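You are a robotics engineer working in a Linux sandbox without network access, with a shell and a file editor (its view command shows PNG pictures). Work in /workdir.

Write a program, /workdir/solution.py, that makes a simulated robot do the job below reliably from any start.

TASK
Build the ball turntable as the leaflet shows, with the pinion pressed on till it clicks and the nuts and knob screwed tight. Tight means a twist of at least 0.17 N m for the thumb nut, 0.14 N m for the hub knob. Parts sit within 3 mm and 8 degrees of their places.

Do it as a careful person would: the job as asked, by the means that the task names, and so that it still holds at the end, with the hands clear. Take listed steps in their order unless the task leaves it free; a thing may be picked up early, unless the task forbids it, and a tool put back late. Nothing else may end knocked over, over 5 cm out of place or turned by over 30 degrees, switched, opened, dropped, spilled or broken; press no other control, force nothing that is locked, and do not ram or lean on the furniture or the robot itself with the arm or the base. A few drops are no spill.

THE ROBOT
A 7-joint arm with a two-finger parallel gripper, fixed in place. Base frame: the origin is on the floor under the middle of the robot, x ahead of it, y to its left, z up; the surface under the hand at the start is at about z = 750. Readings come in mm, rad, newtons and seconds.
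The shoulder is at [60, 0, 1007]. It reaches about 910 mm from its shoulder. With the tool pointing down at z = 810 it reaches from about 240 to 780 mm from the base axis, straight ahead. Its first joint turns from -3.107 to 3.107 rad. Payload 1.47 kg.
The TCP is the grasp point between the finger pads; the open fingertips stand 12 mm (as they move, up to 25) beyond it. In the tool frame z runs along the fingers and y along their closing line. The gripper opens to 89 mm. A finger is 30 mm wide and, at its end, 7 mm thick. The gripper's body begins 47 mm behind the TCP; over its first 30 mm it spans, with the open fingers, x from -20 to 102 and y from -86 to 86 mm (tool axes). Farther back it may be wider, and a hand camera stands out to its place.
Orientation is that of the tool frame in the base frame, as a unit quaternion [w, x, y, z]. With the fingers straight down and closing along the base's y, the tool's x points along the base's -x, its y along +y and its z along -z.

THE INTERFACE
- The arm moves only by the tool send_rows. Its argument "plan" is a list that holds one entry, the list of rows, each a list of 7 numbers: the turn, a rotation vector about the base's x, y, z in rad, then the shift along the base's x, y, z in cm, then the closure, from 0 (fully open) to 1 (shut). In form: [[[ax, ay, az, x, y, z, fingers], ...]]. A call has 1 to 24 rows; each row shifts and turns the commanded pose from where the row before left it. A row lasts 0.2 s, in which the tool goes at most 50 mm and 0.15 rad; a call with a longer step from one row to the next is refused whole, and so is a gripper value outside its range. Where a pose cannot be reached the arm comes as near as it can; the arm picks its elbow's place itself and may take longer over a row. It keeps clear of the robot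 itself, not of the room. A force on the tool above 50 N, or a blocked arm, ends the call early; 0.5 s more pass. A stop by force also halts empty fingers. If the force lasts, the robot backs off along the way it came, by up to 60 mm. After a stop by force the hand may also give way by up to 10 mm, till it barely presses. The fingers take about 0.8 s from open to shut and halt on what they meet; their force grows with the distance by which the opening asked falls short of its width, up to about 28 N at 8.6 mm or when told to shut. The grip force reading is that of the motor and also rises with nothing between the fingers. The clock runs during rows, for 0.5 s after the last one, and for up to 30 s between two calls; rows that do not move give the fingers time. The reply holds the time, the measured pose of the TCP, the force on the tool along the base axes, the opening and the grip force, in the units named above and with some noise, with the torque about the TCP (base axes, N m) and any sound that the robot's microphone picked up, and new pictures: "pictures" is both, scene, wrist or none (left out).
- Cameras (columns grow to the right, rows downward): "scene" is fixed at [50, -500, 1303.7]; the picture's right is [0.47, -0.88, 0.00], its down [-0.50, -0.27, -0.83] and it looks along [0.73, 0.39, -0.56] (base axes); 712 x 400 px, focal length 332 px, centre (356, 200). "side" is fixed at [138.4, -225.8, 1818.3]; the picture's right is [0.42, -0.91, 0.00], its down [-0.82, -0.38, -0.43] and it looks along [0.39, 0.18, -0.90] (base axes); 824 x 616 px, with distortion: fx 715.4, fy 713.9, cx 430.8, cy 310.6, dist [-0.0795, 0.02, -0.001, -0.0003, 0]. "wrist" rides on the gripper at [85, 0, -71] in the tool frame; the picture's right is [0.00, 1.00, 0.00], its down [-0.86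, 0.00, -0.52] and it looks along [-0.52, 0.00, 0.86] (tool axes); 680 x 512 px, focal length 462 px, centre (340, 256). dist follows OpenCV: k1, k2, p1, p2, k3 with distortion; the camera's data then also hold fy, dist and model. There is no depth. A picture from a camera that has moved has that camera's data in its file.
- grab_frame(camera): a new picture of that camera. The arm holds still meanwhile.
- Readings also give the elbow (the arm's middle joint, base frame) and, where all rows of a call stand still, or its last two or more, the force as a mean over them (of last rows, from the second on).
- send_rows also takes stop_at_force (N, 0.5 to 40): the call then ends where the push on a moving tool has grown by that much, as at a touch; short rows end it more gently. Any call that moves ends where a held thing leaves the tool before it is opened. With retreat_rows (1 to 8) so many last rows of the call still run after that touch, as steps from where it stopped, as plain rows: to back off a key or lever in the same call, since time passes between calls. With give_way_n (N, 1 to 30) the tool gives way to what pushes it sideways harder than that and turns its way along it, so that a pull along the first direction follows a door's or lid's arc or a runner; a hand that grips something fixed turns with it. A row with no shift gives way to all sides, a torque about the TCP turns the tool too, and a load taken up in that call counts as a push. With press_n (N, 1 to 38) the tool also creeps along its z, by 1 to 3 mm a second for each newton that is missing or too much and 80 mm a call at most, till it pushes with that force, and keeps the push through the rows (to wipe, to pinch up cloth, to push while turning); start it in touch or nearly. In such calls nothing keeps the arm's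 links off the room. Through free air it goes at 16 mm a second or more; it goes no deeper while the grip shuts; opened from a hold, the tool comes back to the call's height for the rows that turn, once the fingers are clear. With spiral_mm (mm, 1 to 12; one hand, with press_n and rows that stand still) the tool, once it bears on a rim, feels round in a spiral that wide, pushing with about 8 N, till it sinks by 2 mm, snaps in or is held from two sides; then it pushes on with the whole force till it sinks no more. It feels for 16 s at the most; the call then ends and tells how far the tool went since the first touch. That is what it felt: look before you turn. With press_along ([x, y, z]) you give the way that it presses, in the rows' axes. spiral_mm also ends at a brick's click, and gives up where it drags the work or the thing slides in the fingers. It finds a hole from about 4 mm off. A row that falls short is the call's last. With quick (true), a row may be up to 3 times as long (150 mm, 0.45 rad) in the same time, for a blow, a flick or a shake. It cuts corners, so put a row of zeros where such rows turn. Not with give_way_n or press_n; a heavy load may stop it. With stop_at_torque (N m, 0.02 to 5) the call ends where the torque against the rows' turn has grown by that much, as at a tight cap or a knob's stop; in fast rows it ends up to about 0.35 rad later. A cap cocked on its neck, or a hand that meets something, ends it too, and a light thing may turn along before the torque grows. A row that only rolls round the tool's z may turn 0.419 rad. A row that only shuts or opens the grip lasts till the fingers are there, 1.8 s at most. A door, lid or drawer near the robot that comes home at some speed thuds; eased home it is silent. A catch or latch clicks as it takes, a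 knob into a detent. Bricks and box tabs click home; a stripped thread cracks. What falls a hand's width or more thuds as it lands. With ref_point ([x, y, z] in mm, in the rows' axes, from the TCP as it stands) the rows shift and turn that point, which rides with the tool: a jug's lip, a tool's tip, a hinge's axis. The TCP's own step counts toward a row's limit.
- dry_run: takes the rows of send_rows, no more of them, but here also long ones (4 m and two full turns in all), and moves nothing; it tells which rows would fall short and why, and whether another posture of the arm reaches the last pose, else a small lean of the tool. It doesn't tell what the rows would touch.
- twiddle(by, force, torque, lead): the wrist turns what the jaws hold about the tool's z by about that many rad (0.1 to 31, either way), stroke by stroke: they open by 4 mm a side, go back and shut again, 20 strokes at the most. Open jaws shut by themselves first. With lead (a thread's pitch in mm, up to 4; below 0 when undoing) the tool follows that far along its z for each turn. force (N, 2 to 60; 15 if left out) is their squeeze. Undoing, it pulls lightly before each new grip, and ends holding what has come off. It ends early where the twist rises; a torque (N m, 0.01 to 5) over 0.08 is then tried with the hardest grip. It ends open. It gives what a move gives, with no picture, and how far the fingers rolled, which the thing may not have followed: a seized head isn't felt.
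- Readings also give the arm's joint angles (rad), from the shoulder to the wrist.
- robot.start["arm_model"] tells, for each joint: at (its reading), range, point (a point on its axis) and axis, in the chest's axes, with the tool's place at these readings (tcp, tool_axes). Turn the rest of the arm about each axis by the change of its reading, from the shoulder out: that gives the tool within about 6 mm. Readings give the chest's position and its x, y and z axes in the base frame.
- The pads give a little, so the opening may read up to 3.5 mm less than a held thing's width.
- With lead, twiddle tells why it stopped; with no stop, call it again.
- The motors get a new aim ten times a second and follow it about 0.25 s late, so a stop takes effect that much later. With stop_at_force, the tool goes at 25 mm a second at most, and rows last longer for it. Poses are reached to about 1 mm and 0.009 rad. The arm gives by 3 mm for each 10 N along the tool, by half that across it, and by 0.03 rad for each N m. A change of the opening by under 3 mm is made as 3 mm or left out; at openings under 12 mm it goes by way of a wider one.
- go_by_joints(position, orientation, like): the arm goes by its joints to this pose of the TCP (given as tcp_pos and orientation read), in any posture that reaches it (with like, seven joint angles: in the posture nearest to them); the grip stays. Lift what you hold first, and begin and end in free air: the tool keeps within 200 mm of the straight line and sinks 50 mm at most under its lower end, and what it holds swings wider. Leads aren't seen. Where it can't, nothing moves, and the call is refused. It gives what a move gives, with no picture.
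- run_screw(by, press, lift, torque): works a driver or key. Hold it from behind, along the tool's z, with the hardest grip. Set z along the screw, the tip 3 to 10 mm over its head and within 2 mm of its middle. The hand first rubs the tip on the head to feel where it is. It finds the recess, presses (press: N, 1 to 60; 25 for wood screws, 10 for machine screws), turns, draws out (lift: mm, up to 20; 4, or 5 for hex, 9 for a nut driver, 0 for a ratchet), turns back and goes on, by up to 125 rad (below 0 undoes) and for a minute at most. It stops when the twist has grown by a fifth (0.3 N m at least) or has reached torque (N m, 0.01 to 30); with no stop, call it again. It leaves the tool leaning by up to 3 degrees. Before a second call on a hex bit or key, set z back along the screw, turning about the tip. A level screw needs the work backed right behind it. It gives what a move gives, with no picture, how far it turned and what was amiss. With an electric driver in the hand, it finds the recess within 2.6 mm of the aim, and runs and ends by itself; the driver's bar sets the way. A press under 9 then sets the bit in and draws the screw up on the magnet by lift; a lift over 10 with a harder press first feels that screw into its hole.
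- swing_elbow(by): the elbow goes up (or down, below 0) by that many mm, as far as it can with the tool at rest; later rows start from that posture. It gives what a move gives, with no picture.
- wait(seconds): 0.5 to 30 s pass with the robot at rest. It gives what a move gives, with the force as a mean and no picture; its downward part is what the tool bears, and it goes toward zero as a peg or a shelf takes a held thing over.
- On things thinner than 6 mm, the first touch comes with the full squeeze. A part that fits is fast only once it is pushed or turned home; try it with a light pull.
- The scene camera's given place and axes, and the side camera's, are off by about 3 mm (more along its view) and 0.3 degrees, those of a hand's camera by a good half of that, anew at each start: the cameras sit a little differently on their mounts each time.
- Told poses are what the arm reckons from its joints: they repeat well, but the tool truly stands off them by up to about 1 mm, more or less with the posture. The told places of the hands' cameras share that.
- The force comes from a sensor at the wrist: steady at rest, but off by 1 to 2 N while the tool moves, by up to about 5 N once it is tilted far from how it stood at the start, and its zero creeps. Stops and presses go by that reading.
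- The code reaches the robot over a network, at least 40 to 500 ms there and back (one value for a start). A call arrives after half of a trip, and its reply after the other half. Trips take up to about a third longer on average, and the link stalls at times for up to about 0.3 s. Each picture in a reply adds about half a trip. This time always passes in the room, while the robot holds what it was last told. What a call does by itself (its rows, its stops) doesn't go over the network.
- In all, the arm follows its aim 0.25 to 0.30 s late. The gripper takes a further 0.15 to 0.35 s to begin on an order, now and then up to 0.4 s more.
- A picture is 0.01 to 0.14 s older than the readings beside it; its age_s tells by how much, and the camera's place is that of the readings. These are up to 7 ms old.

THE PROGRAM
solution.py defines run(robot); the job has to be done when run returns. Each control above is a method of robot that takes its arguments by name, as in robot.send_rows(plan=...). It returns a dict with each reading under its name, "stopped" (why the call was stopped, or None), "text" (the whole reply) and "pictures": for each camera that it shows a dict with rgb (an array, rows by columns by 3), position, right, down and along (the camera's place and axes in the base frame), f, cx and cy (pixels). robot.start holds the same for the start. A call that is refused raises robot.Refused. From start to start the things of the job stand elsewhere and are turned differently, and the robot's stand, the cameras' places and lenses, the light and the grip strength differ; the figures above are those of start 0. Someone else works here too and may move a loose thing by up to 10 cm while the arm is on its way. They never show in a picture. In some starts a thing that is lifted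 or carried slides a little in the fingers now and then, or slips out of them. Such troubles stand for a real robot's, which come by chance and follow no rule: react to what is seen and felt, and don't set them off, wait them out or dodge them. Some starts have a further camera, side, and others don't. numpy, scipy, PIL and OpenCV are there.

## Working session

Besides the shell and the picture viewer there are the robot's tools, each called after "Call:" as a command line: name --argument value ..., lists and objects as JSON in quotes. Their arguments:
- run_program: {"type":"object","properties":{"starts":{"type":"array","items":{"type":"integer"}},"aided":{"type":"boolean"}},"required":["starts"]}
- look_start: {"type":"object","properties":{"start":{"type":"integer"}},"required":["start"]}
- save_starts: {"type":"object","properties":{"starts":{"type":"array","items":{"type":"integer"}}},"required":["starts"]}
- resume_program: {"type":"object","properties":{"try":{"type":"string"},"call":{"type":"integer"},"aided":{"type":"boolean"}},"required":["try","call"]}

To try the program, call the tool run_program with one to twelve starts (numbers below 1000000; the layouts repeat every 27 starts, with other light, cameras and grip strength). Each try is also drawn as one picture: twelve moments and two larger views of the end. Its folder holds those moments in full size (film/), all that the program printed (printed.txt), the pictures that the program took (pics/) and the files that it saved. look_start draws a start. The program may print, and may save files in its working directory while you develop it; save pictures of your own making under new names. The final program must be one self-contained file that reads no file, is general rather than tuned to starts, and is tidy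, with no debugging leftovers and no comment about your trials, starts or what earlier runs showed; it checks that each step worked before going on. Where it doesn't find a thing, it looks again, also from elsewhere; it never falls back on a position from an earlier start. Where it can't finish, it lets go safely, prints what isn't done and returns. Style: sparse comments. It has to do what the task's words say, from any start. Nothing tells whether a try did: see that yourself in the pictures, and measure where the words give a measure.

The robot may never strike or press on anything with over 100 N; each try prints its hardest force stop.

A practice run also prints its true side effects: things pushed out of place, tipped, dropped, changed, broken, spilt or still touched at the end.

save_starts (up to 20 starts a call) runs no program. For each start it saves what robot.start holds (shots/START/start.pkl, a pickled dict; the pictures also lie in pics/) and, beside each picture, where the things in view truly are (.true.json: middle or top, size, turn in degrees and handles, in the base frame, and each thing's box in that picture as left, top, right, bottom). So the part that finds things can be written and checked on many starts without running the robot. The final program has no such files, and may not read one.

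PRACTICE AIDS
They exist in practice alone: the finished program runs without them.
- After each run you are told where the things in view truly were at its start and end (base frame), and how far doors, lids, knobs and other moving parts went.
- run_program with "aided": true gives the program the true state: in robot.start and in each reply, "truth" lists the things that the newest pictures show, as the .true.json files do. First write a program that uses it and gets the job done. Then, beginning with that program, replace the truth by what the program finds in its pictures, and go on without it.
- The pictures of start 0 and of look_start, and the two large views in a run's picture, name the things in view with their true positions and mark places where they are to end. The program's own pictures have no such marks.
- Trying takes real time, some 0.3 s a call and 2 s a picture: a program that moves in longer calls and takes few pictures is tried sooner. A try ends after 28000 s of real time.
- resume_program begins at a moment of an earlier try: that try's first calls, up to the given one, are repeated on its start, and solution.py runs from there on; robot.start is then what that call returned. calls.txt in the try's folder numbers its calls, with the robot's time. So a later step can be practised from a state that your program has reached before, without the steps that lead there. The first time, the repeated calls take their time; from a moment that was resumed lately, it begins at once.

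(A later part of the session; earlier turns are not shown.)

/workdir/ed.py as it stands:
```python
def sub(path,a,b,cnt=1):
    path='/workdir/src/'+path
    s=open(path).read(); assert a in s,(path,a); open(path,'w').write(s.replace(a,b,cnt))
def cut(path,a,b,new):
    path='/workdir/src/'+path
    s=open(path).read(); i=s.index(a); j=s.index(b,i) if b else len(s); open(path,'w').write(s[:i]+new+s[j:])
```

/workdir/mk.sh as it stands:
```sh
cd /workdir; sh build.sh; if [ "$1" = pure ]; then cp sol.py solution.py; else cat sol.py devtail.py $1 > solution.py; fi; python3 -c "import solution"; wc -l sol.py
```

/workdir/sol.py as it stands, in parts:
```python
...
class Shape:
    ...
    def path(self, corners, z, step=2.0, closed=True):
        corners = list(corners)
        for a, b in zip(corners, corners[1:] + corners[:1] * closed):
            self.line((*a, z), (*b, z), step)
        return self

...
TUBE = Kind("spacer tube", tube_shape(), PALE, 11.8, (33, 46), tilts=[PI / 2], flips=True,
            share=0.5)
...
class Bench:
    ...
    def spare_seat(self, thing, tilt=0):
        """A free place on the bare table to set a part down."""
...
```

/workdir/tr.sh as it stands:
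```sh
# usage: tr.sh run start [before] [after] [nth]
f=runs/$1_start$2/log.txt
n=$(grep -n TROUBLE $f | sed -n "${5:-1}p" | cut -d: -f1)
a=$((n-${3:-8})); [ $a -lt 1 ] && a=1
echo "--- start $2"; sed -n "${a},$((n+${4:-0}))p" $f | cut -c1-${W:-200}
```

Call:
run_program --starts '[35,48,30,36,51,50,52,29,37,41,33,34]'

```text
start 35: the program ran to its end; ended at 38 s after 9 calls; force stops 0; side effects: none; picture: runs/017_start35/film.png
truly, at the start (base frame, mm): pancake stepper middle [445.0, 525.0, 773.0], turned 121.0 degrees; double gear middle [586.0, 475.0, 765.0], turned -163.0 degrees; ball bearing middle [568.0, 415.0, 767.0], turned -90.0 degrees; big gear middle [658.0, 358.0, 774.0], turned -90.0 degrees; spacer tube middle [435.0, 240.0, 756.0], turned 86.0 degrees; spacer tube middle [685.0, 434.0, 779.0], turned -90.0 degrees; bridge plate middle [538.0, 355.0, 767.0], turned 0.0 degrees; round platter middle [666.0, -16.0, 766.0], turned -92.0 degrees; ball stand middle [735.0, -140.0, 768.0], turned 163.0 degrees; practice ball middle [507.0, 6.0, 776.0], turned 115.0 degrees; ball stand middle [627.0, -132.0, 771.0], turned -90.0 degrees; practice ball middle [317.0, -118.0, 770.0], turned 110.0 degrees; ball stand middle [559.0, -132.0, 771.0], turned -90.0 degrees; practice ball middle [499.0, -79.0, 776.0], turned -178.0 degrees; thumb nut middle [682.0, 230.0, 762.0], turned -90.0 degrees; thumb nut middle [682.0, 175.0, 762.0], turned -90.0 degrees
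truly, at the end (base frame, mm): pancake stepper middle [445.0, 525.0, 773.0], turned 121.0 degrees; double gear middle [586.0, 475.0, 765.0], turned -163.0 degrees; ball bearing middle [568.0, 415.0, 767.0], turned -90.0 degrees; big gear middle [658.0, 358.0, 774.0], turned -90.0 degrees; spacer tube middle [435.0, 240.0, 756.0], turned 86.0 degrees; spacer tube middle [685.0, 434.0, 779.0], turned -90.0 degrees; bridge plate middle [538.0, 355.0, 767.0], turned 0.0 degrees; round platter middle [666.0, -16.0, 766.0], turned -92.0 degrees; ball stand middle [735.0, -140.0, 768.0], turned 163.0 degrees; practice ball middle [507.0, 6.0, 776.0], turned 115.0 degrees; ball stand middle [627.0, -132.0, 771.0], turned -90.0 degrees; practice ball middle [317.0, -118.0, 770.0], turned 110.0 degrees; ball stand middle [559.0, -132.0, 771.0], turned -90.0 degrees; practice ball middle [499.0, -79.0, 776.0], turned -178.0 degrees; thumb nut middle [682.0, 230.0, 762.0], turned -90.0 degrees; thumb nut middle [682.0, 175.0, 762.0], turned -90.0 degrees
CRASH ~^^^^^^^^^^
  File "solution.py", line 1383, in pick
    stop, tool = self.approach(thing, seat)
                 ~~~~~~~~~~~~~^^^^^^^^^^^^^
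  File "solution.py", line 1587, in g
    try: r=f(s,*a,**k)
           ~^^^^^^^^^^
  File "solution.py", line 1343, in approach
    for stop in self.next_stops(thing, seat))
                ~~~~~~~~~~~~~~~^^^^^^^^^^^^^
  File "solution.py", line 1153, in next_stops
    return [seat] * (tilt < 0.7 or kind is TUBE) + [self.spare_seat(thing)]
           ~~~~~~~^~~~~~~~~~~~~~~~~~~~~~~~~~~~~~
TypeError: can't multiply sequence by non-int of type 'numpy.bool'

start 48: the program ran to its end; ended at 39 s after 9 calls; force stops 0; side effects: none; picture: runs/017_start48/film.png
truly, at the start (base frame, mm): pancake stepper middle [492.0, 331.0, 772.0], turned -45.0 degrees; double gear middle [635.0, 396.0, 765.0], turned -62.0 degrees; ball bearing middle [618.0, 315.0, 767.0], turned -90.0 degrees; big gear middle [705.0, 240.0, 774.0], turned 9.0 degrees; spacer tube middle [735.0, 380.0, 779.0], turned -90.0 degrees; spacer tube middle [533.0, 153.0, 779.0], turned -31.0 degrees; bridge plate middle [588.0, 255.0, 767.0], turned 0.0 degrees; round platter middle [690.0, -112.0, 766.0], turned -90.0 degrees; ball stand middle [779.0, -254.0, 769.0], turned -8.0 degrees; practice ball middle [517.0, -47.0, 776.0], turned 64.0 degrees; ball stand middle [677.0, -232.0, 771.0], turned -90.0 degrees; practice ball middle [435.0, -142.0, 770.0], turned -24.0 degrees; ball stand middle [573.0, -213.0, 771.0], turned 21.0 degrees; practice ball middle [441.0, -281.0, 770.0], turned -115.0 degrees; thumb nut middle [732.0, 114.0, 762.0], turned -65.0 degrees; thumb nut middle [739.0, 57.0, 762.0], turned -85.0 degrees
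truly, at the end (base frame, mm): pancake stepper middle [492.0, 331.0, 772.0], turned -45.0 degrees; double gear middle [635.0, 396.0, 765.0], turned -62.0 degrees; ball bearing middle [618.0, 315.0, 767.0], turned -90.0 degrees; big gear middle [705.0, 240.0, 774.0], turned 9.0 degrees; spacer tube middle [735.0, 380.0, 779.0], turned -90.0 degrees; spacer tube middle [533.0, 153.0, 779.0], turned -31.0 degrees; bridge plate middle [588.0, 255.0, 767.0], turned 0.0 degrees; round platter middle [690.0, -112.0, 766.0], turned -90.0 degrees; ball stand middle [779.0, -254.0, 769.0], turned -8.0 degrees; practice ball middle [517.0, -47.0, 776.0], turned 64.0 degrees; ball stand middle [677.0, -232.0, 771.0], turned -90.0 degrees; practice ball middle [435.0, -142.0, 770.0], turned -24.0 degrees; ball stand middle [573.0, -213.0, 771.0], turned 21.0 degrees; practice ball middle [441.0, -281.0, 770.0], turned -115.0 degrees; thumb nut middle [732.0, 114.0, 762.0], turned -65.0 degrees; thumb nut middle [739.0, 57.0, 762.0], turned -85.0 degrees
CRASH ~^^^^^^^^^^
  File "solution.py", line 1383, in pick
    stop, tool = self.approach(thing, seat)
                 ~~~~~~~~~~~~~^^^^^^^^^^^^^
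  File "solution.py", line 1587, in g
    try: r=f(s,*a,**k)
           ~^^^^^^^^^^
  File "solution.py", line 1343, in approach
    for stop in self.next_stops(thing, seat))
                ~~~~~~~~~~~~~~~^^^^^^^^^^^^^
  File "solution.py", line 1153, in next_stops
    return [seat] * (tilt < 0.7 or kind is TUBE) + [self.spare_seat(thing)]
           ~~~~~~~^~~~~~~~~~~~~~~~~~~~~~~~~~~~~~
TypeError: can't multiply sequence by non-int of type 'numpy.bool'

start 30: the program ran to its end; ended at 43 s after 9 calls; force stops 0; side effects: none; picture: runs/017_start30/film.png
truly, at the start (base frame, mm): pancake stepper middle [466.0, 514.0, 774.0], turned -167.0 degrees; double gear middle [612.0, 507.0, 765.0], turned -139.0 degrees; ball bearing middle [568.0, 415.0, 767.0], turned -90.0 degrees; big gear middle [658.0, 358.0, 774.0], turned -90.0 degrees; spacer tube middle [518.0, 294.0, 779.0], turned 76.0 degrees; spacer tube middle [487.0, 313.0, 779.0], turned -131.0 degrees; bridge plate middle [538.0, 355.0, 767.0], turned 0.0 degrees; round platter middle [640.0, -12.0, 766.0], turned -90.0 degrees; ball stand middle [741.0, -117.0, 768.0], turned 25.0 degrees; practice ball middle [492.0, 30.0, 777.0], turned -90.0 degrees; ball stand middle [530.0, -69.0, 771.0], turned -91.0 degrees; practice ball middle [361.0, -53.0, 770.0], turned 36.0 degrees; ball stand middle [559.0, -132.0, 771.0], turned -90.0 degrees; practice ball middle [395.0, -158.0, 770.0], turned 133.0 degrees; thumb nut middle [689.0, 252.0, 762.0], turned -10.0 degrees; thumb nut middle [682.0, 175.0, 762.0], turned -90.0 degrees
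truly, at the end (base frame, mm): pancake stepper middle [466.0, 514.0, 774.0], turned -167.0 degrees; double gear middle [612.0, 507.0, 765.0], turned -139.0 degrees; ball bearing middle [568.0, 415.0, 767.0], turned -90.0 degrees; big gear middle [658.0, 358.0, 774.0], turned -90.0 degrees; spacer tube middle [518.0, 294.0, 779.0], turned 76.0 degrees; spacer tube middle [487.0, 313.0, 779.0], turned -131.0 degrees; bridge plate middle [538.0, 355.0, 767.0], turned 0.0 degrees; round platter middle [640.0, -12.0, 766.0], turned -90.0 degrees; ball stand middle [741.0, -117.0, 768.0], turned 25.0 degrees; practice ball middle [492.0, 30.0, 777.0], turned -90.0 degrees; ball stand middle [530.0, -69.0, 771.0], turned -91.0 degrees; practice ball middle [361.0, -53.0, 770.0], turned 36.0 degrees; ball stand middle [559.0, -132.0, 771.0], turned -90.0 degrees; practice ball middle [395.0, -158.0, 770.0], turned 133.0 degrees; thumb nut middle [689.0, 252.0, 762.0], turned -10.0 degrees; thumb nut middle [682.0, 175.0, 762.0], turned -90.0 degrees
CRASH ~^^^^^^^^^^
  File "solution.py", line 1383, in pick
    stop, tool = self.approach(thing, seat)
                 ~~~~~~~~~~~~~^^^^^^^^^^^^^
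  File "solution.py", line 1587, in g
    try: r=f(s,*a,**k)
           ~^^^^^^^^^^
  File "solution.py", line 1343, in approach
    for stop in self.next_stops(thing, seat))
                ~~~~~~~~~~~~~~~^^^^^^^^^^^^^
  File "solution.py", line 1153, in next_stops
    return [seat] * (tilt < 0.7 or kind is TUBE) + [self.spare_seat(thing)]
           ~~~~~~~^~~~~~~~~~~~~~~~~~~~~~~~~~~~~~
TypeError: can't multiply sequence by non-int of type 'numpy.bool'

start 36: the program ran to its end; ended at 39 s after 9 calls; force stops 0; side effects: none; picture: runs/017_start36/film.png
truly, at the start (base frame, mm): pancake stepper middle [511.0, 241.0, 773.0], turned 108.0 degrees; double gear middle [602.0, 175.0, 765.0], turned -90.0 degrees; ball bearing middle [568.0, 115.0, 767.0], turned -90.0 degrees; big gear middle [658.0, 58.0, 774.0], turned -90.0 degrees; spacer tube middle [496.0, 20.0, 779.0], turned 170.0 degrees; spacer tube middle [460.0, 18.0, 779.0], turned -66.0 degrees; bridge plate middle [538.0, 55.0, 767.0], turned 0.0 degrees; round platter middle [640.0, -312.0, 766.0], turned -90.0 degrees; ball stand middle [690.0, -479.0, 769.0], turned -97.0 degrees; practice ball middle [492.0, -270.0, 777.0], turned -90.0 degrees; ball stand middle [627.0, -432.0, 771.0], turned -90.0 degrees; practice ball middle [333.0, -429.0, 770.0], turned 167.0 degrees; ball stand middle [540.0, -440.0, 771.0], turned -48.0 degrees; practice ball middle [410.0, -356.0, 770.0], turned 81.0 degrees; thumb nut middle [682.0, -70.0, 762.0], turned -90.0 degrees; thumb nut middle [682.0, -114.0, 762.0], turned 114.0 degrees
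truly, at the end (base frame, mm): pancake stepper middle [511.0, 241.0, 773.0], turned 108.0 degrees; double gear middle [602.0, 175.0, 765.0], turned -90.0 degrees; ball bearing middle [568.0, 115.0, 767.0], turned -90.0 degrees; big gear middle [658.0, 58.0, 774.0], turned -90.0 degrees; spacer tube middle [496.0, 20.0, 779.0], turned 170.0 degrees; spacer tube middle [460.0, 18.0, 779.0], turned -66.0 degrees; bridge plate middle [538.0, 55.0, 767.0], turned 0.0 degrees; round platter middle [640.0, -312.0, 766.0], turned -90.0 degrees; ball stand middle [690.0, -479.0, 769.0], turned -97.0 degrees; practice ball middle [492.0, -270.0, 777.0], turned -90.0 degrees; ball stand middle [627.0, -432.0, 771.0], turned -90.0 degrees; practice ball middle [333.0, -429.0, 770.0], turned 167.0 degrees; ball stand middle [540.0, -440.0, 771.0], turned -48.0 degrees; practice ball middle [410.0, -356.0, 770.0], turned 81.0 degrees; thumb nut middle [682.0, -70.0, 762.0], turned -90.0 degrees; thumb nut middle [682.0, -114.0, 762.0], turned 114.0 degrees
CRASH ~^^^^^^^^^^
  File "solution.py", line 1383, in pick
    stop, tool = self.approach(thing, seat)
                 ~~~~~~~~~~~~~^^^^^^^^^^^^^
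  File "solution.py", line 1587, in g
    try: r=f(s,*a,**k)
           ~^^^^^^^^^^
  File "solution.py", line 1343, in approach
    for stop in self.next_stops(thing, seat))
                ~~~~~~~~~~~~~~~^^^^^^^^^^^^^
  File "solution.py", line 1153, in next_stops
    return [seat] * (tilt < 0.7 or kind is TUBE) + [self.spare_seat(thing)]
           ~~~~~~~^~~~~~~~~~~~~~~~~~~~~~~~~~~~~~
TypeError: can't multiply sequence by non-int of type 'numpy.bool'

start 51: the program ran to its end; ended at 39 s after 9 calls; force stops 0; side effects: none; picture: runs/017_start51/film.png
truly, at the start (base frame, mm): pancake stepper middle [473.0, 253.0, 772.0], turned 34.0 degrees; double gear middle [602.0, 175.0, 765.0], turned -90.0 degrees; ball bearing middle [568.0, 115.0, 767.0], turned -90.0 degrees; big gear middle [658.0, 58.0, 774.0], turned -90.0 degrees; spacer tube middle [685.0, 180.0, 779.0], turned -90.0 degrees; spacer tube middle [685.0, 134.0, 779.0], turned -90.0 degrees; bridge plate middle [538.0, 55.0, 767.0], turned 0.0 degrees; round platter middle [640.0, -312.0, 766.0], turned -90.0 degrees; ball stand middle [705.0, -450.0, 771.0], turned 90.0 degrees; practice ball middle [459.0, -63.0, 776.0], turned -165.0 degrees; ball stand middle [526.0, -365.0, 771.0], turned -174.0 degrees; practice ball middle [411.0, -436.0, 770.0], turned -148.0 degrees; ball stand middle [568.0, -431.0, 771.0], turned 57.0 degrees; practice ball middle [567.0, -510.0, 770.0], turned 83.0 degrees; thumb nut middle [682.0, -70.0, 762.0], turned -90.0 degrees; thumb nut middle [682.0, -125.0, 762.0], turned -90.0 degrees
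truly, at the end (base frame, mm): pancake stepper middle [473.0, 253.0, 772.0], turned 34.0 degrees; double gear middle [602.0, 175.0, 765.0], turned -90.0 degrees; ball bearing middle [568.0, 115.0, 767.0], turned -90.0 degrees; big gear middle [658.0, 58.0, 774.0], turned -90.0 degrees; spacer tube middle [685.0, 180.0, 779.0], turned -90.0 degrees; spacer tube middle [685.0, 134.0, 779.0], turned -90.0 degrees; bridge plate middle [538.0, 55.0, 767.0], turned 0.0 degrees; round platter middle [640.0, -312.0, 766.0], turned -90.0 degrees; ball stand middle [705.0, -450.0, 771.0], turned 90.0 degrees; practice ball middle [459.0, -63.0, 776.0], turned -165.0 degrees; ball stand middle [526.0, -365.0, 771.0], turned -174.0 degrees; practice ball middle [411.0, -436.0, 770.0], turned -148.0 degrees; ball stand middle [568.0, -431.0, 771.0], turned 57.0 degrees; practice ball middle [567.0, -510.0, 770.0], turned 83.0 degrees; thumb nut middle [682.0, -70.0, 762.0], turned -90.0 degrees; thumb nut middle [682.0, -125.0, 762.0], turned -90.0 degrees
CRASH ~^^^^^^^^^^
  File "solution.py", line 1383, in pick
    stop, tool = self.approach(thing, seat)
                 ~~~~~~~~~~~~~^^^^^^^^^^^^^
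  File "solution.py", line 1587, in g
    try: r=f(s,*a,**k)
           ~^^^^^^^^^^
  File "solution.py", line 1343, in approach
    for stop in self.next_stops(thing, seat))
                ~~~~~~~~~~~~~~~^^^^^^^^^^^^^
  File "solution.py", line 1153, in next_stops
    return [seat] * (tilt < 0.7 or kind is TUBE) + [self.spare_seat(thing)]
           ~~~~~~~^~~~~~~~~~~~~~~~~~~~~~~~~~~~~~
TypeError: can't multiply sequence by non-int of type 'numpy.bool'

start 50: the program ran to its end; ended at 37 s after 9 calls; force stops 0; side effects: none; picture: runs/017_start50/film.png
truly, at the start (base frame, mm): pancake stepper middle [384.0, 241.0, 768.0], turned -123.0 degrees; double gear middle [603.0, 412.0, 765.0], turned -72.0 degrees; ball bearing middle [568.0, 315.0, 767.0], turned -90.0 degrees; big gear middle [658.0, 258.0, 774.0], turned -90.0 degrees; spacer tube middle [677.0, 372.0, 779.0], turned -72.0 degrees; spacer tube middle [685.0, 334.0, 779.0], turned -90.0 degrees; bridge plate middle [538.0, 255.0, 767.0], turned 0.0 degrees; round platter middle [640.0, -112.0, 766.0], turned -90.0 degrees; ball stand middle [719.0, -249.0, 771.0], turned 4.0 degrees; practice ball middle [515.0, -83.0, 776.0], turned 69.0 degrees; ball stand middle [627.0, -232.0, 771.0], turned -90.0 degrees; practice ball middle [433.0, -286.0, 770.0], turned 4.0 degrees; ball stand middle [559.0, -232.0, 771.0], turned -90.0 degrees; practice ball middle [405.0, -154.0, 770.0], turned -25.0 degrees; thumb nut middle [687.0, 183.0, 762.0], turned 29.0 degrees; thumb nut middle [682.0, 75.0, 762.0], turned -90.0 degrees
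truly, at the end (base frame, mm): pancake stepper middle [384.0, 241.0, 768.0], turned -123.0 degrees; double gear middle [603.0, 412.0, 765.0], turned -72.0 degrees; ball bearing middle [568.0, 315.0, 767.0], turned -90.0 degrees; big gear middle [658.0, 258.0, 774.0], turned -90.0 degrees; spacer tube middle [677.0, 372.0, 779.0], turned -72.0 degrees; spacer tube middle [685.0, 334.0, 779.0], turned -90.0 degrees; bridge plate middle [538.0, 255.0, 767.0], turned 0.0 degrees; round platter middle [640.0, -112.0, 766.0], turned -90.0 degrees; ball stand middle [719.0, -249.0, 771.0], turned 4.0 degrees; practice ball middle [515.0, -83.0, 776.0], turned 69.0 degrees; ball stand middle [627.0, -232.0, 771.0], turned -90.0 degrees; practice ball middle [433.0, -286.0, 770.0], turned 4.0 degrees; ball stand middle [559.0, -232.0, 771.0], turned -90.0 degrees; practice ball middle [405.0, -154.0, 770.0], turned -25.0 degrees; thumb nut middle [687.0, 183.0, 762.0], turned 29.0 degrees; thumb nut middle [682.0, 75.0, 762.0], turned -90.0 degrees
CRASH ~^^^^^^^^^^
  File "solution.py", line 1383, in pick
    stop, tool = self.approach(thing, seat)
                 ~~~~~~~~~~~~~^^^^^^^^^^^^^
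  File "solution.py", line 1587, in g
    try: r=f(s,*a,**k)
           ~^^^^^^^^^^
  File "solution.py", line 1343, in approach
    for stop in self.next_stops(thing, seat))
                ~~~~~~~~~~~~~~~^^^^^^^^^^^^^
  File "solution.py", line 1153, in next_stops
    return [seat] * (tilt < 0.7 or kind is TUBE) + [self.spare_seat(thing)]
           ~~~~~~~^~~~~~~~~~~~~~~~~~~~~~~~~~~~~~
TypeError: can't multiply sequence by non-int of type 'numpy.bool'

start 52: the program ran to its end; ended at 40 s after 9 calls; force stops 0; side effects: none; picture: runs/017_start52/film.png
truly, at the start (base frame, mm): pancake stepper middle [341.0, 107.0, 768.0], turned -72.0 degrees; double gear middle [553.0, 233.0, 765.0], turned -148.0 degrees; ball bearing middle [568.0, 165.0, 767.0], turned -90.0 degrees; big gear middle [658.0, 108.0, 774.0], turned -90.0 degrees; spacer tube middle [685.0, 230.0, 779.0], turned -90.0 degrees; spacer tube middle [685.0, 184.0, 779.0], turned -90.0 degrees; bridge plate middle [538.0, 105.0, 767.0], turned 0.0 degrees; round platter middle [640.0, -262.0, 766.0], turned -90.0 degrees; ball stand middle [705.0, -368.0, 771.0], turned -39.0 degrees; practice ball middle [464.0, -29.0, 776.0], turned -18.0 degrees; ball stand middle [523.0, -256.0, 771.0], turned 83.0 degrees; practice ball middle [346.0, -319.0, 770.0], turned -42.0 degrees; ball stand middle [559.0, -382.0, 771.0], turned -90.0 degrees; practice ball middle [394.0, -400.0, 770.0], turned 54.0 degrees; thumb nut middle [682.0, -20.0, 762.0], turned -90.0 degrees; thumb nut middle [682.0, -75.0, 762.0], turned -90.0 degrees
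truly, at the end (base frame, mm): pancake stepper middle [341.0, 107.0, 768.0], turned -72.0 degrees; double gear middle [553.0, 233.0, 765.0], turned -148.0 degrees; ball bearing middle [568.0, 165.0, 767.0], turned -90.0 degrees; big gear middle [658.0, 108.0, 774.0], turned -90.0 degrees; spacer tube middle [685.0, 230.0, 779.0], turned -90.0 degrees; spacer tube middle [685.0, 184.0, 779.0], turned -90.0 degrees; bridge plate middle [538.0, 105.0, 767.0], turned 0.0 degrees; round platter middle [640.0, -262.0, 766.0], turned -90.0 degrees; ball stand middle [705.0, -368.0, 771.0], turned -39.0 degrees; practice ball middle [464.0, -29.0, 776.0], turned -18.0 degrees; ball stand middle [523.0, -256.0, 771.0], turned 83.0 degrees; practice ball middle [346.0, -319.0, 770.0], turned -42.0 degrees; ball stand middle [559.0, -382.0, 771.0], turned -90.0 degrees; practice ball middle [394.0, -400.0, 770.0], turned 54.0 degrees; thumb nut middle [682.0, -20.0, 762.0], turned -90.0 degrees; thumb nut middle [682.0, -75.0, 762.0], turned -90.0 degrees
CRASH ~^^^^^^^^^^
  File "solution.py", line 1383, in pick
    stop, tool = self.approach(thing, seat)
                 ~~~~~~~~~~~~~^^^^^^^^^^^^^
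  File "solution.py", line 1587, in g
    try: r=f(s,*a,**k)
           ~^^^^^^^^^^
  File "solution.py", line 1343, in approach
    for stop in self.next_stops(thing, seat))
                ~~~~~~~~~~~~~~~^^^^^^^^^^^^^
  File "solution.py", line 1153, in next_stops
    return [seat] * (tilt < 0.7 or kind is TUBE) + [self.spare_seat(thing)]
           ~~~~~~~^~~~~~~~~~~~~~~~~~~~~~~~~~~~~~
TypeError: can't multiply sequence by non-int of type 'numpy.bool'

start 29: the program ran to its end; ended at 38 s after 9 calls; force stops 0; side effects: none; picture: runs/017_start29/film.png
truly, at the start (base frame, mm): pancake stepper middle [484.0, 338.0, 773.0], turned -148.0 degrees; double gear middle [602.0, 275.0, 765.0], turned -90.0 degrees; ball bearing middle [568.0, 215.0, 767.0], turned -90.0 degrees; big gear middle [658.0, 138.0, 774.0], turned -22.0 degrees; spacer tube middle [685.0, 280.0, 779.0], turned -90.0 degrees; spacer tube middle [677.0, 244.0, 779.0], turned -141.0 degrees; bridge plate middle [538.0, 155.0, 767.0], turned 0.0 degrees; round platter middle [675.0, -226.0, 766.0], turned -93.0 degrees; ball stand middle [737.0, -378.0, 768.0], turned 17.0 degrees; practice ball middle [492.0, -170.0, 777.0], turned -90.0 degrees; ball stand middle [627.0, -332.0, 771.0], turned -90.0 degrees; practice ball middle [377.0, -366.0, 770.0], turned -92.0 degrees; ball stand middle [559.0, -332.0, 771.0], turned -90.0 degrees; practice ball middle [345.0, -275.0, 770.0], turned -104.0 degrees; thumb nut middle [682.0, 30.0, 762.0], turned -90.0 degrees; thumb nut middle [682.0, -25.0, 762.0], turned -90.0 degrees
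truly, at the end (base frame, mm): pancake stepper middle [484.0, 338.0, 773.0], turned -148.0 degrees; double gear middle [602.0, 275.0, 765.0], turned -90.0 degrees; ball bearing middle [568.0, 215.0, 767.0], turned -90.0 degrees; big gear middle [672.0, 188.0, 774.0], turned -24.0 degrees; spacer tube middle [685.0, 280.0, 779.0], turned -90.0 degrees; spacer tube middle [677.0, 244.0, 779.0], turned -141.0 degrees; bridge plate middle [538.0, 155.0, 767.0], turned 0.0 degrees; round platter middle [675.0, -226.0, 766.0], turned -93.0 degrees; ball stand middle [737.0, -378.0, 768.0], turned 17.0 degrees; practice ball middle [492.0, -170.0, 777.0], turned -90.0 degrees; ball stand middle [627.0, -332.0, 771.0], turned -90.0 degrees; practice ball middle [377.0, -366.0, 770.0], turned -92.0 degrees; ball stand middle [559.0, -332.0, 771.0], turned -90.0 degrees; practice ball middle [345.0, -275.0, 770.0], turned -104.0 degrees; thumb nut middle [682.0, 30.0, 762.0], turned -90.0 degrees; thumb nut middle [682.0, -25.0, 762.0], turned -90.0 degrees
CRASH ~^^^^^^^^^^
  File "solution.py", line 1383, in pick
    stop, tool = self.approach(thing, seat)
                 ~~~~~~~~~~~~~^^^^^^^^^^^^^
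  File "solution.py", line 1587, in g
    try: r=f(s,*a,**k)
           ~^^^^^^^^^^
  File "solution.py", line 1343, in approach
    for stop in self.next_stops(thing, seat))
                ~~~~~~~~~~~~~~~^^^^^^^^^^^^^
  File "solution.py", line 1153, in next_stops
    return [seat] * (tilt < 0.7 or kind is TUBE) + [self.spare_seat(thing)]
           ~~~~~~~^~~~~~~~~~~~~~~~~~~~~~~~~~~~~~
TypeError: can't multiply sequence by non-int of type 'numpy.bool'

start 37: the program ran to its end; ended at 41 s after 9 calls; force stops 0; side effects: none; picture: runs/017_start37/film.png
truly, at the start (base frame, mm): pancake stepper middle [394.0, 191.0, 768.0], turned 13.0 degrees; double gear middle [579.0, 291.0, 765.0], turned -57.0 degrees; ball bearing middle [568.0, 215.0, 767.0], turned -90.0 degrees; big gear middle [658.0, 158.0, 774.0], turned -90.0 degrees; spacer tube middle [685.0, 280.0, 779.0], turned -90.0 degrees; spacer tube middle [685.0, 234.0, 779.0], turned -90.0 degrees; bridge plate middle [538.0, 155.0, 767.0], turned 0.0 degrees; round platter middle [640.0, -212.0, 766.0], turned -90.0 degrees; ball stand middle [694.0, -383.0, 769.0], turned 149.0 degrees; practice ball middle [461.0, -1.0, 776.0], turned -68.0 degrees; ball stand middle [637.0, -315.0, 771.0], turned -116.0 degrees; practice ball middle [394.0, -218.0, 770.0], turned -12.0 degrees; ball stand middle [573.0, -354.0, 771.0], turned -172.0 degrees; practice ball middle [444.0, -385.0, 770.0], turned -110.0 degrees; thumb nut middle [682.0, 30.0, 762.0], turned -90.0 degrees; thumb nut middle [682.0, -25.0, 762.0], turned -90.0 degrees
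truly, at the end (base frame, mm): pancake stepper middle [394.0, 191.0, 768.0], turned 13.0 degrees; double gear middle [579.0, 291.0, 765.0], turned -57.0 degrees; ball bearing middle [568.0, 215.0, 767.0], turned -90.0 degrees; big gear middle [658.0, 158.0, 774.0], turned -90.0 degrees; spacer tube middle [685.0, 280.0, 779.0], turned -90.0 degrees; spacer tube middle [685.0, 234.0, 779.0], turned -90.0 degrees; bridge plate middle [538.0, 155.0, 767.0], turned 0.0 degrees; round platter middle [640.0, -212.0, 766.0], turned -90.0 degrees; ball stand middle [694.0, -383.0, 769.0], turned 149.0 degrees; practice ball middle [461.0, -1.0, 776.0], turned -68.0 degrees; ball stand middle [637.0, -315.0, 771.0], turned -116.0 degrees; practice ball middle [394.0, -218.0, 770.0], turned -12.0 degrees; ball stand middle [573.0, -354.0, 771.0], turned -172.0 degrees; practice ball middle [444.0, -385.0, 770.0], turned -110.0 degrees; thumb nut middle [682.0, 30.0, 762.0], turned -90.0 degrees; thumb nut middle [682.0, -25.0, 762.0], turned -90.0 degrees
CRASH ~^^^^^^^^^^
  File "solution.py", line 1383, in pick
    stop, tool = self.approach(thing, seat)
                 ~~~~~~~~~~~~~^^^^^^^^^^^^^
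  File "solution.py", line 1587, in g
    try: r=f(s,*a,**k)
           ~^^^^^^^^^^
  File "solution.py", line 1343, in approach
    for stop in self.next_stops(thing, seat))
                ~~~~~~~~~~~~~~~^^^^^^^^^^^^^
  File "solution.py", line 1153, in next_stops
    return [seat] * (tilt < 0.7 or kind is TUBE) + [self.spare_seat(thing)]
           ~~~~~~~^~~~~~~~~~~~~~~~~~~~~~~~~~~~~~
TypeError: can't multiply sequence by non-int of type 'numpy.bool'

start 41: the program ran to its end; ended at 38 s after 9 calls; force stops 0; side effects: none; picture: runs/017_start41/film.png
truly, at the start (base frame, mm): pancake stepper middle [375.0, 289.0, 768.0], turned -53.0 degrees; double gear middle [627.0, 371.0, 765.0], turned 179.0 degrees; ball bearing middle [568.0, 315.0, 767.0], turned -90.0 degrees; big gear middle [658.0, 258.0, 774.0], turned -90.0 degrees; spacer tube middle [685.0, 380.0, 779.0], turned -90.0 degrees; spacer tube middle [685.0, 334.0, 779.0], turned -90.0 degrees; bridge plate middle [538.0, 255.0, 767.0], turned 0.0 degrees; round platter middle [640.0, -112.0, 766.0], turned -90.0 degrees; ball stand middle [691.0, -283.0, 768.0], turned -43.0 degrees; practice ball middle [509.0, -110.0, 776.0], turned 83.0 degrees; ball stand middle [611.0, -228.0, 771.0], turned 178.0 degrees; practice ball middle [311.0, -165.0, 770.0], turned 101.0 degrees; ball stand middle [543.0, -215.0, 771.0], turned -89.0 degrees; practice ball middle [472.0, -185.0, 776.0], turned -155.0 degrees; thumb nut middle [682.0, 130.0, 762.0], turned -90.0 degrees; thumb nut middle [682.0, 75.0, 762.0], turned -90.0 degrees
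truly, at the end (base frame, mm): pancake stepper middle [375.0, 289.0, 768.0], turned -53.0 degrees; double gear middle [627.0, 371.0, 765.0], turned 179.0 degrees; ball bearing middle [568.0, 315.0, 767.0], turned -90.0 degrees; big gear middle [658.0, 258.0, 774.0], turned -90.0 degrees; spacer tube middle [685.0, 380.0, 779.0], turned -90.0 degrees; spacer tube middle [685.0, 334.0, 779.0], turned -90.0 degrees; bridge plate middle [538.0, 255.0, 767.0], turned 0.0 degrees; round platter middle [640.0, -112.0, 766.0], turned -90.0 degrees; ball stand middle [691.0, -283.0, 768.0], turned -43.0 degrees; practice ball middle [509.0, -110.0, 776.0], turned 83.0 degrees; ball stand middle [611.0, -228.0, 771.0], turned 178.0 degrees; practice ball middle [311.0, -165.0, 770.0], turned 101.0 degrees; ball stand middle [543.0, -215.0, 771.0], turned -89.0 degrees; practice ball middle [472.0, -185.0, 776.0], turned -155.0 degrees; thumb nut middle [682.0, 130.0, 762.0], turned -90.0 degrees; thumb nut middle [682.0, 75.0, 762.0], turned -90.0 degrees
CRASH ~^^^^^^^^^^
  File "solution.py", line 1383, in pick
    stop, tool = self.approach(thing, seat)
                 ~~~~~~~~~~~~~^^^^^^^^^^^^^
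  File "solution.py", line 1587, in g
    try: r=f(s,*a,**k)
           ~^^^^^^^^^^
  File "solution.py", line 1343, in approach
    for stop in self.next_stops(thing, seat))
                ~~~~~~~~~~~~~~~^^^^^^^^^^^^^
  File "solution.py", line 1153, in next_stops
    return [seat] * (tilt < 0.7 or kind is TUBE) + [self.spare_seat(thing)]
           ~~~~~~~^~~~~~~~~~~~~~~~~~~~~~~~~~~~~~
TypeError: can't multiply sequence by non-int of type 'numpy.bool'

start 33: the program ran to its end; ended at 40 s after 9 calls; force stops 0; side effects: none; picture: runs/017_start33/film.png
truly, at the start (base frame, mm): pancake stepper middle [415.0, 95.0, 768.0], turned 29.0 degrees; double gear middle [620.0, 262.0, 765.0], turned -63.0 degrees; ball bearing middle [568.0, 165.0, 767.0], turned -90.0 degrees; big gear middle [658.0, 108.0, 774.0], turned -90.0 degrees; spacer tube middle [685.0, 230.0, 779.0], turned -90.0 degrees; spacer tube middle [685.0, 184.0, 779.0], turned -90.0 degrees; bridge plate middle [538.0, 105.0, 767.0], turned 0.0 degrees; round platter middle [640.0, -262.0, 766.0], turned -90.0 degrees; ball stand middle [695.0, -382.0, 771.0], turned -90.0 degrees; practice ball middle [481.0, -131.0, 776.0], turned -96.0 degrees; ball stand middle [627.0, -382.0, 771.0], turned -90.0 degrees; practice ball middle [397.0, -383.0, 770.0], turned 92.0 degrees; ball stand middle [559.0, -382.0, 771.0], turned -90.0 degrees; practice ball middle [359.0, -266.0, 770.0], turned 2.0 degrees; thumb nut middle [682.0, -20.0, 762.0], turned -90.0 degrees; thumb nut middle [682.0, -75.0, 762.0], turned -90.0 degrees
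truly, at the end (base frame, mm): pancake stepper middle [415.0, 95.0, 768.0], turned 29.0 degrees; double gear middle [620.0, 262.0, 765.0], turned -63.0 degrees; ball bearing middle [568.0, 165.0, 767.0], turned -90.0 degrees; big gear middle [658.0, 108.0, 774.0], turned -90.0 degrees; spacer tube middle [685.0, 230.0, 779.0], turned -90.0 degrees; spacer tube middle [685.0, 184.0, 779.0], turned -90.0 degrees; bridge plate middle [538.0, 105.0, 767.0], turned 0.0 degrees; round platter middle [640.0, -262.0, 766.0], turned -90.0 degrees; ball stand middle [695.0, -382.0, 771.0], turned -90.0 degrees; practice ball middle [481.0, -131.0, 776.0], turned -96.0 degrees; ball stand middle [627.0, -382.0, 771.0], turned -90.0 degrees; practice ball middle [397.0, -383.0, 770.0], turned 92.0 degrees; ball stand middle [559.0, -382.0, 771.0], turned -90.0 degrees; practice ball middle [359.0, -266.0, 770.0], turned 2.0 degrees; thumb nut middle [682.0, -20.0, 762.0], turned -90.0 degrees; thumb nut middle [682.0, -75.0, 762.0], turned -90.0 degrees
CRASH ~^^^^^^^^^^
  File "solution.py", line 1383, in pick
    stop, tool = self.approach(thing, seat)
                 ~~~~~~~~~~~~~^^^^^^^^^^^^^
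  File "solution.py", line 1587, in g
    try: r=f(s,*a,**k)
           ~^^^^^^^^^^
  File "solution.py", line 1343, in approach
    for stop in self.next_stops(thing, seat))
                ~~~~~~~~~~~~~~~^^^^^^^^^^^^^
  File "solution.py", line 1153, in next_stops
    return [seat] * (tilt < 0.7 or kind is TUBE) + [self.spare_seat(thing)]
           ~~~~~~~^~~~~~~~~~~~~~~~~~~~~~~~~~~~~~
TypeError: can't multiply sequence by non-int of type 'numpy.bool'

start 34: the program ran to its end; ended at 41 s after 9 calls; force stops 0; side effects: none; picture: runs/017_start34/film.png
truly, at the start (base frame, mm): pancake stepper middle [385.0, 160.0, 768.0], turned 30.0 degrees; double gear middle [629.0, 241.0, 765.0], turned 32.0 degrees; ball bearing middle [568.0, 215.0, 767.0], turned -90.0 degrees; big gear middle [658.0, 158.0, 774.0], turned -90.0 degrees; spacer tube middle [502.0, 113.0, 779.0], turned -62.0 degrees; spacer tube middle [461.0, 42.0, 779.0], turned 121.0 degrees; bridge plate middle [538.0, 155.0, 767.0], turned 0.0 degrees; round platter middle [640.0, -212.0, 766.0], turned -90.0 degrees; ball stand middle [700.0, -326.0, 771.0], turned 110.0 degrees; practice ball middle [473.0, -73.0, 776.0], turned -60.0 degrees; ball stand middle [627.0, -332.0, 771.0], turned -90.0 degrees; practice ball middle [393.0, -336.0, 770.0], turned -111.0 degrees; ball stand middle [564.0, -324.0, 771.0], turned -173.0 degrees; practice ball middle [494.0, -210.0, 776.0], turned 125.0 degrees; thumb nut middle [682.0, 30.0, 762.0], turned -90.0 degrees; thumb nut middle [682.0, -25.0, 762.0], turned -90.0 degrees
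truly, at the end (base frame, mm): pancake stepper middle [385.0, 160.0, 768.0], turned 30.0 degrees; double gear middle [629.0, 241.0, 765.0], turned 32.0 degrees; ball bearing middle [568.0, 215.0, 767.0], turned -90.0 degrees; big gear middle [658.0, 158.0, 774.0], turned -90.0 degrees; spacer tube middle [502.0, 113.0, 779.0], turned -62.0 degrees; spacer tube middle [461.0, 42.0, 779.0], turned 121.0 degrees; bridge plate middle [538.0, 155.0, 767.0], turned 0.0 degrees; round platter middle [640.0, -212.0, 766.0], turned -90.0 degrees; ball stand middle [700.0, -326.0, 771.0], turned 110.0 degrees; practice ball middle [473.0, -73.0, 776.0], turned -60.0 degrees; ball stand middle [627.0, -332.0, 771.0], turned -90.0 degrees; practice ball middle [393.0, -336.0, 770.0], turned -111.0 degrees; ball stand middle [564.0, -324.0, 771.0], turned -173.0 degrees; practice ball middle [494.0, -210.0, 776.0], turned 125.0 degrees; thumb nut middle [682.0, 30.0, 762.0], turned -90.0 degrees; thumb nut middle [682.0, -25.0, 762.0], turned -90.0 degrees
CRASH ~^^^^^^^^^^
  File "solution.py", line 1383, in pick
    stop, tool = self.approach(thing, seat)
                 ~~~~~~~~~~~~~^^^^^^^^^^^^^
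  File "solution.py", line 1587, in g
    try: r=f(s,*a,**k)
           ~^^^^^^^^^^
  File "solution.py", line 1343, in approach
    for stop in self.next_stops(thing, seat))
                ~~~~~~~~~~~~~~~^^^^^^^^^^^^^
  File "solution.py", line 1153, in next_stops
    return [seat] * (tilt < 0.7 or kind is TUBE) + [self.spare_seat(thing)]
           ~~~~~~~^~~~~~~~~~~~~~~~~~~~~~~~~~~~~~
TypeError: can't multiply sequence by non-int of type 'numpy.bool'
```

```bash
cd /workdir; cat > /tmp/e.py <<'EOF'
import sys; sys.path.insert(0,'/workdir')
from ed import *
sub('h_plan.py','''        return [seat] * (tilt < 0.7 or kind is TUBE) + [self.spare_seat(thing)]''','''        spare = self.spare_seat(thing)
        return [seat, spare] if tilt < 0.7 or kind is TUBE else [spare]''')
EOF
python3 /tmp/e.py; sh mk.sh; python3 -m pyflakes sol.py 2>&1 | head; for s in 35 48 30 36 51 50 52 29 37 41 33 34; do grep LIST runs/017_start$s/log.txt | tr ';' '\n' | awk '{print $NF}' | tr '\n' ' '; echo; done
```

```text
1556 sol.py
python3.13: No module named pyflakes
m0.83 m0.83 m0.82 m0.81 m0.80 m0.80 m0.70 m0.69 m0.67 m0.67 m0.64 m0.60 m0.59 m0.58 m0.57 m0.50 m0.49 m0.45 
m0.86 m0.82 m0.78 m0.74 m0.74 m0.74 m0.73 m0.71 m0.71 m0.69 m0.63 m0.61 m0.59 m0.59 m0.59 m0.57 m0.54 
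m0.80 m0.77 m0.77 m0.77 m0.76 m0.67 m0.67 m0.67 m0.64 m0.62 m0.62 m0.61 m0.57 m0.54 m0.52 m0.41 m0.16 
m0.86 m0.82 m0.81 m0.81 m0.80 m0.70 m0.68 m0.66 m0.66 m0.65 m0.65 m0.65 m0.62 m0.60 m0.59 m0.57 m0.57 m0.54 
m0.86 m0.82 m0.81 m0.81 m0.76 m0.70 m0.70 m0.70 m0.69 m0.68 m0.67 m0.64 m0.62 m0.60 m0.58 m0.57 m0.56 m0.54 
m0.85 m0.83 m0.82 m0.81 m0.81 m0.71 m0.71 m0.71 m0.69 m0.68 m0.68 m0.65 m0.65 m0.59 m0.59 m0.56 m0.55 m0.35 
m0.85 m0.82 m0.82 m0.80 m0.77 m0.71 m0.69 m0.68 m0.68 m0.68 m0.67 m0.67 m0.67 m0.61 m0.56 m0.56 m0.54 m0.51 
m0.86 m0.82 m0.82 m0.80 m0.79 m0.68 m0.67 m0.67 m0.67 m0.63 m0.62 m0.62 m0.61 m0.59 m0.56 m0.56 m0.56 m0.50 
m0.87 m0.83 m0.82 m0.82 m0.77 m0.73 m0.72 m0.70 m0.69 m0.68 m0.66 m0.65 m0.63 m0.62 m0.59 m0.54 m0.50 m0.25 
m0.86 m0.82 m0.82 m0.80 m0.79 m0.76 m0.69 m0.69 m0.66 m0.66 m0.62 m0.61 m0.58 m0.55 m0.52 m0.51 m0.51 m0.50 
m0.85 m0.82 m0.81 m0.79 m0.78 m0.68 m0.67 m0.66 m0.66 m0.65 m0.65 m0.64 m0.63 m0.60 m0.59 m0.56 m0.55 m0.52 
m0.86 m0.82 m0.82 m0.82 m0.81 m0.78 m0.71 m0.71 m0.71 m0.71 m0.71 m0.70 m0.64 m0.64 m0.58 m0.58 m0.57 m0.48 
```

Call:
run_program --starts '[35,48]'

```text
start 35: the program ran to its end; ended at 1144 s after 278 calls; force stops 0; side effects: none; picture: runs/018_start35/film.png
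truly, at the start (base frame, mm): pancake stepper middle [445.0, 525.0, 773.0], turned 121.0 degrees; double gear middle [586.0, 475.0, 765.0], turned -163.0 degrees; ball bearing middle [568.0, 415.0, 767.0], turned -90.0 degrees; big gear middle [658.0, 358.0, 774.0], turned -90.0 degrees; spacer tube middle [435.0, 240.0, 756.0], turned 86.0 degrees; spacer tube middle [685.0, 434.0, 779.0], turned -90.0 degrees; bridge plate middle [538.0, 355.0, 767.0], turned 0.0 degrees; round platter middle [666.0, -16.0, 766.0], turned -92.0 degrees; ball stand middle [735.0, -140.0, 768.0], turned 163.0 degrees; practice ball middle [507.0, 6.0, 776.0], turned 115.0 degrees; ball stand middle [627.0, -132.0, 771.0], turned -90.0 degrees; practice ball middle [317.0, -118.0, 770.0], turned 110.0 degrees; ball stand middle [559.0, -132.0, 771.0], turned -90.0 degrees; practice ball middle [499.0, -79.0, 776.0], turned -178.0 degrees; thumb nut middle [682.0, 230.0, 762.0], turned -90.0 degrees; thumb nut middle [682.0, 175.0, 762.0], turned -90.0 degrees
truly, at the end (base frame, mm): pancake stepper middle [580.0, 225.0, 786.0], turned -90.0 degrees; double gear middle [580.0, 187.0, 804.0], turned -169.0 degrees; ball bearing middle [580.0, 140.0, 799.0], turned -105.0 degrees; big gear middle [580.0, 141.0, 821.0], turned -120.0 degrees; spacer tube middle [435.0, 240.0, 756.0], turned 86.0 degrees; spacer tube middle [538.0, 187.0, 791.0], turned -136.0 degrees; bridge plate middle [538.0, 355.0, 767.0], turned 0.0 degrees; round platter middle [666.0, -16.0, 766.0], turned -92.0 degrees; ball stand middle [736.0, -139.0, 768.0], turned 163.0 degrees; practice ball middle [507.0, 6.0, 776.0], turned 115.0 degrees; ball stand middle [627.0, -132.0, 771.0], turned -90.0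 degrees; practice ball middle [317.0, -118.0, 770.0], turned 110.0 degrees; ball stand middle [559.0, -132.0, 771.0], turned -90.0 degrees; practice ball middle [499.0, -79.0, 776.0], turned -178.0 degrees; thumb nut middle [682.0, 230.0, 762.0], turned -90.0 degrees; thumb nut middle [682.0, 175.0, 762.0], turned -90.0 degrees
spacer tube: there is no way to take it
spacer tube: there is no way to take it
spacer tube: it isn't where it was seen
spacer tube: it isn't where it was seen
spacer tube: there is no way to take it
spacer tube: it isn't where it was seen
spacer tube: it isn't where it was seen
spacer tube: it isn't where it was seen
spacer tube: it isn't where it was seen
spacer tube: it isn't where it was seen
spacer tube: it isn't where it was seen
spacer tube: there is no way to take it
Stopped at spacer tube: there is no way to take it. Not done: spacer tube, bridge, thumb nut, thumb nut, platter, knob, ball stand, ball stand, ball stand, ball, ball, ball.

start 48: the program ran to its end; ended at 1497 s after 447 calls; force stops 0; side effects: none; picture: runs/018_start48/film.png
truly, at the start (base frame, mm): pancake stepper middle [492.0, 331.0, 772.0], turned -45.0 degrees; double gear middle [635.0, 396.0, 765.0], turned -62.0 degrees; ball bearing middle [618.0, 315.0, 767.0], turned -90.0 degrees; big gear middle [705.0, 240.0, 774.0], turned 9.0 degrees; spacer tube middle [735.0, 380.0, 779.0], turned -90.0 degrees; spacer tube middle [533.0, 153.0, 779.0], turned -31.0 degrees; bridge plate middle [588.0, 255.0, 767.0], turned 0.0 degrees; round platter middle [690.0, -112.0, 766.0], turned -90.0 degrees; ball stand middle [779.0, -254.0, 769.0], turned -8.0 degrees; practice ball middle [517.0, -47.0, 776.0], turned 64.0 degrees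; ball stand middle [677.0, -232.0, 771.0], turned -90.0 degrees; practice ball middle [435.0, -142.0, 770.0], turned -24.0 degrees; ball stand middle [573.0, -213.0, 771.0], turned 21.0 degrees; practice ball middle [441.0, -281.0, 770.0], turned -115.0 degrees; thumb nut middle [732.0, 114.0, 762.0], turned -65.0 degrees; thumb nut middle [739.0, 57.0, 762.0], turned -85.0 degrees
truly, at the end (base frame, mm): pancake stepper middle [631.0, 125.0, 786.0], turned -90.0 degrees; double gear middle [631.0, 87.0, 804.0], turned -98.0 degrees; ball bearing middle [631.0, 41.0, 799.0], turned -120.0 degrees; big gear middle [631.0, 40.0, 821.0], turned -22.0 degrees; spacer tube middle [672.0, 87.0, 791.0], turned 59.0 degrees; spacer tube middle [588.0, 87.0, 791.0], turned -91.0 degrees; bridge plate middle [631.0, 87.0, 816.0], turned 0.0 degrees; round platter middle [630.0, 40.0, 850.0], turned 31.0 degrees; ball stand middle [609.0, 0.0, 861.0], turned 69.0 degrees; practice ball middle [677.0, 41.0, 894.0], turned -11.0 degrees; ball stand middle [677.0, 41.0, 861.0], turned -44.0 degrees; practice ball middle [606.0, 80.0, 894.0], turned 36.0 degrees; ball stand middle [606.0, 80.0, 861.0], turned 81.0 degrees; practice ball middle [609.0, 0.0, 894.0], turned -69.0 degrees; thumb nut middle [672.0, 87.0, 825.0], turned 13.0 degrees; thumb nut middle [588.0, 87.0, 825.0], turned 151.0 degrees
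motor: the arm didn't get there
thumb nut: it slipped out of the fingers
The turntable is built.
```

```bash
cd /workdir; W=170 sh tr.sh 018 35 6 14 1; W=170 sh tr.sh 018 48 14 22 1; grep -c by_joints runs/018_start*/log.txt
```

```text
--- start 35
    plan [449.1 234.1 782.1] t[ 2.  26.9] y-4.4 INV 29.8 
  #127  24   t=300 [440.6 244.6 824.1] F [-0.3  0.5 -0.5] gap 30.4  
  #128  12  pic t=303 [459.4 234.5 801.7] F [-0.1  0.5 -0.4] gap 30.4  
    meas spacer tube [411.5 237.1 755.8] t[ 7.1 89.7] y-4.6 m 0.36
    NO PLAN
    NO PLAN
TROUBLE in approach there is no way to take it
  #129  24   t=309 [ 483.3  357.3 1074.1] F [-0.2  0.3 -0.4] gap 88.7  
  #130  1  pic t=310 [ 483.4  357.3 1074.2] F [-0.2  0.3 -0.3] gap 88.7  
  #131  8  pic t=312 [ 482.   203.2 1080.1] F [-0.2  0.7  0. ] gap 88.7  
  #132  8  pic t=314 [ 481.3   50.9 1089.4] F [ 0.   0.6 -0.5] gap 88.7  
  #133  8  pic t=317 [ 478.8  -98.2 1098.5] F [-0.2  0.7 -0.2] gap 88.7  
  #134  7  pic t=319 [ 477.6 -231.1 1108.1] F [-0.2  0.6 -0.3] gap 88.7  
LIST ball [507   5 776] t0 m0.81; ball [499 -80 776] t0 m0.80; bridge [539 354 766] t0 m0.80; mb nut [683 173 762] t0 m0.78; mb nut [682 228 762] t0 m0.78; ball [ 317 -11
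  #135  19  pic t=351 [452.3 164.3 819.6] F [-0.4  0.6 -0.3] gap 88.7  
    meas spacer tube [451.7 183.6 752.8] t[-87.6   0.4] y102.9 m 0.25
    NO PLAN
    NO PLAN
TROUBLE in approach there is no way to take it
  #136  13  pic t=354 [ 555.7  282.5 1068.5] F [-0.3  0.6 -0.4] gap 88.7  
  #137  8  pic t=357 [ 556.2  128.2 1070.7] F [ 0.   0.6 -0.4] gap 88.7  
--- start 48
    height 7.2
  #47  3 stop_at=5  t=127 [629.2 120.1 815.7] F [-0.2  0.  -0.1] gap 42.1 STOP row 3: force 
  #48  2  pic t=128 [629.2 120.1 815.7] F [ 0.   0.2 -0.1] gap 42.1  
    hold [ 0.7  0.  40.9] sup 0.88 n 170 world [630.4 120.7 774.8] t[-0.2 -1.7] y0.1
    height 6.9
  #49  6 press_n=8 spiral_=3  t=146 [629.9 121.7 814.1] F [-4.4  1.8  6.8] gap 42.1  the tool went since the first touch=[0.8, 1.6, -1.5]
  #50  2  pic t=147 [629.9 121.7 814.1] F [-4.1  1.8  6.7] gap 42.1  
    hold [ 0.1 -0.  40.5] sup 0.88 n 171 world [631.  121.1 773.6] t[-3.1 -1.5] y-1.7
    height 5.7
  #51  2   t=148 [629.4 121.2 816. ] F [-0.3  3.8 -3.2] gap 42.1  
  #52  9  pic t=151 [632.9 118.7 833.8] F [-2.   1.3  6.1] gap 42.1  
  #53  9   t=154 [ 630.9  117.2 1044.4] F [ 0.  -0.1 -1.6] gap 42.1  
  #54 go_by_joints    t=155 [ 500.3   90.2 1057.4] F [ 0.1  0.  -1.8] gap 42.1  
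  #55  21  pic t=160 [631.5 120.5 832. ] F [-1.   0.5  6.5] gap 42.1  
TROUBLE in go the arm didn't get there
  #56  19  pic t=165 [453.8 363.9 804.7] F [ 0.1 -0.1 -1.6] gap 42.1  
    hold [ 0.1 -0.  42.9] sup 0.42 n 172 world [454.6 365.3 761.9] t[-0.5  0.3] y-30.7
  #57  1   t=166 [453.8 364.1 800.3] F [ 0.  -0.1 -2. ] gap 42.1  
    lined up, height 7.5 drop 0 tool [453.8 364.1 800.3] t[ 2.3 -1.5] y-120.3 INV
  #58  6 stop_at=3  t=168 [453.4 364.1 793.6] F [-0.1  0.  -0.4] gap 42.1 STOP row 6: force 
  #59  2   t=170 [453.4 364.2 793.6] F [ 0.   0.1 -0.1] gap 51.5  
  #60  4   t=172 [453.3 363.  805.7] F [ 0.   0.  -0.1] gap 51.5  
  #61  3  pic t=173 [452.6 362.2 833.3] F [-0.2  0.   0.1] gap 51.5  
  #62  12  pic t=176 [631.   69.6 853.6] F [-1.2 -0.2  0.3] gap 88.6  
  #63  24   t=182 [635.2 116.1 914.7] F [-0.4 -0.2 -0.5] gap 88.6  
  #64  10  pic t=185 [636.8 131.2 869.8] F [ 0.   0.1 -0.2] gap 88.6  
    at_seat motor [-1.5  0.  -1.3] [629.1 121.  766.7] t[-0. -0.] y-90.0 m 0.17
  #65  19  pic t=190 [411.4 390.2 836.6] F [ 0.9  0.6 -0.2] gap 88.6  
    meas motor [453.8 366.  749.9] t[ 0. -0.] y149.9 m 0.67
    plan [451.4 361.9 790.3] t[ 9.9 -5.7] y59.9 INV 59.9 
  #66  19  pic t=195 [449.1 356.  818.8] F [-0.3  0.2  0. ] gap 59.8  
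    meas motor [454.2 365.9 750.1] t[ 0.2 -0.1] y150.0 m 0.61
    plan [451.8 361.6 790.5] t[10.1 -5.8] y60.0 INV 59.9 
  #67  1   t=197 [449.2 356.1 818.9] F [-0.2  0.1  0. ] gap 59.8  
  #68  3 stop_at=6  t=199 [453.1 361.2 790.1] F [-0.2 -0.1  0. ] gap 59.8  
  #69  2   t=201 [452.9 361.2 790.3] F [-0.2 -0.1  0.1] gap 42.1  
  #70  2 stop_at=15  t=202 [452.3 360.6 800.8] F [-0.2  0.  -1.6] gap 42.1  
runs/018_start35/log.txt:14
runs/018_start48/log.txt:8
```

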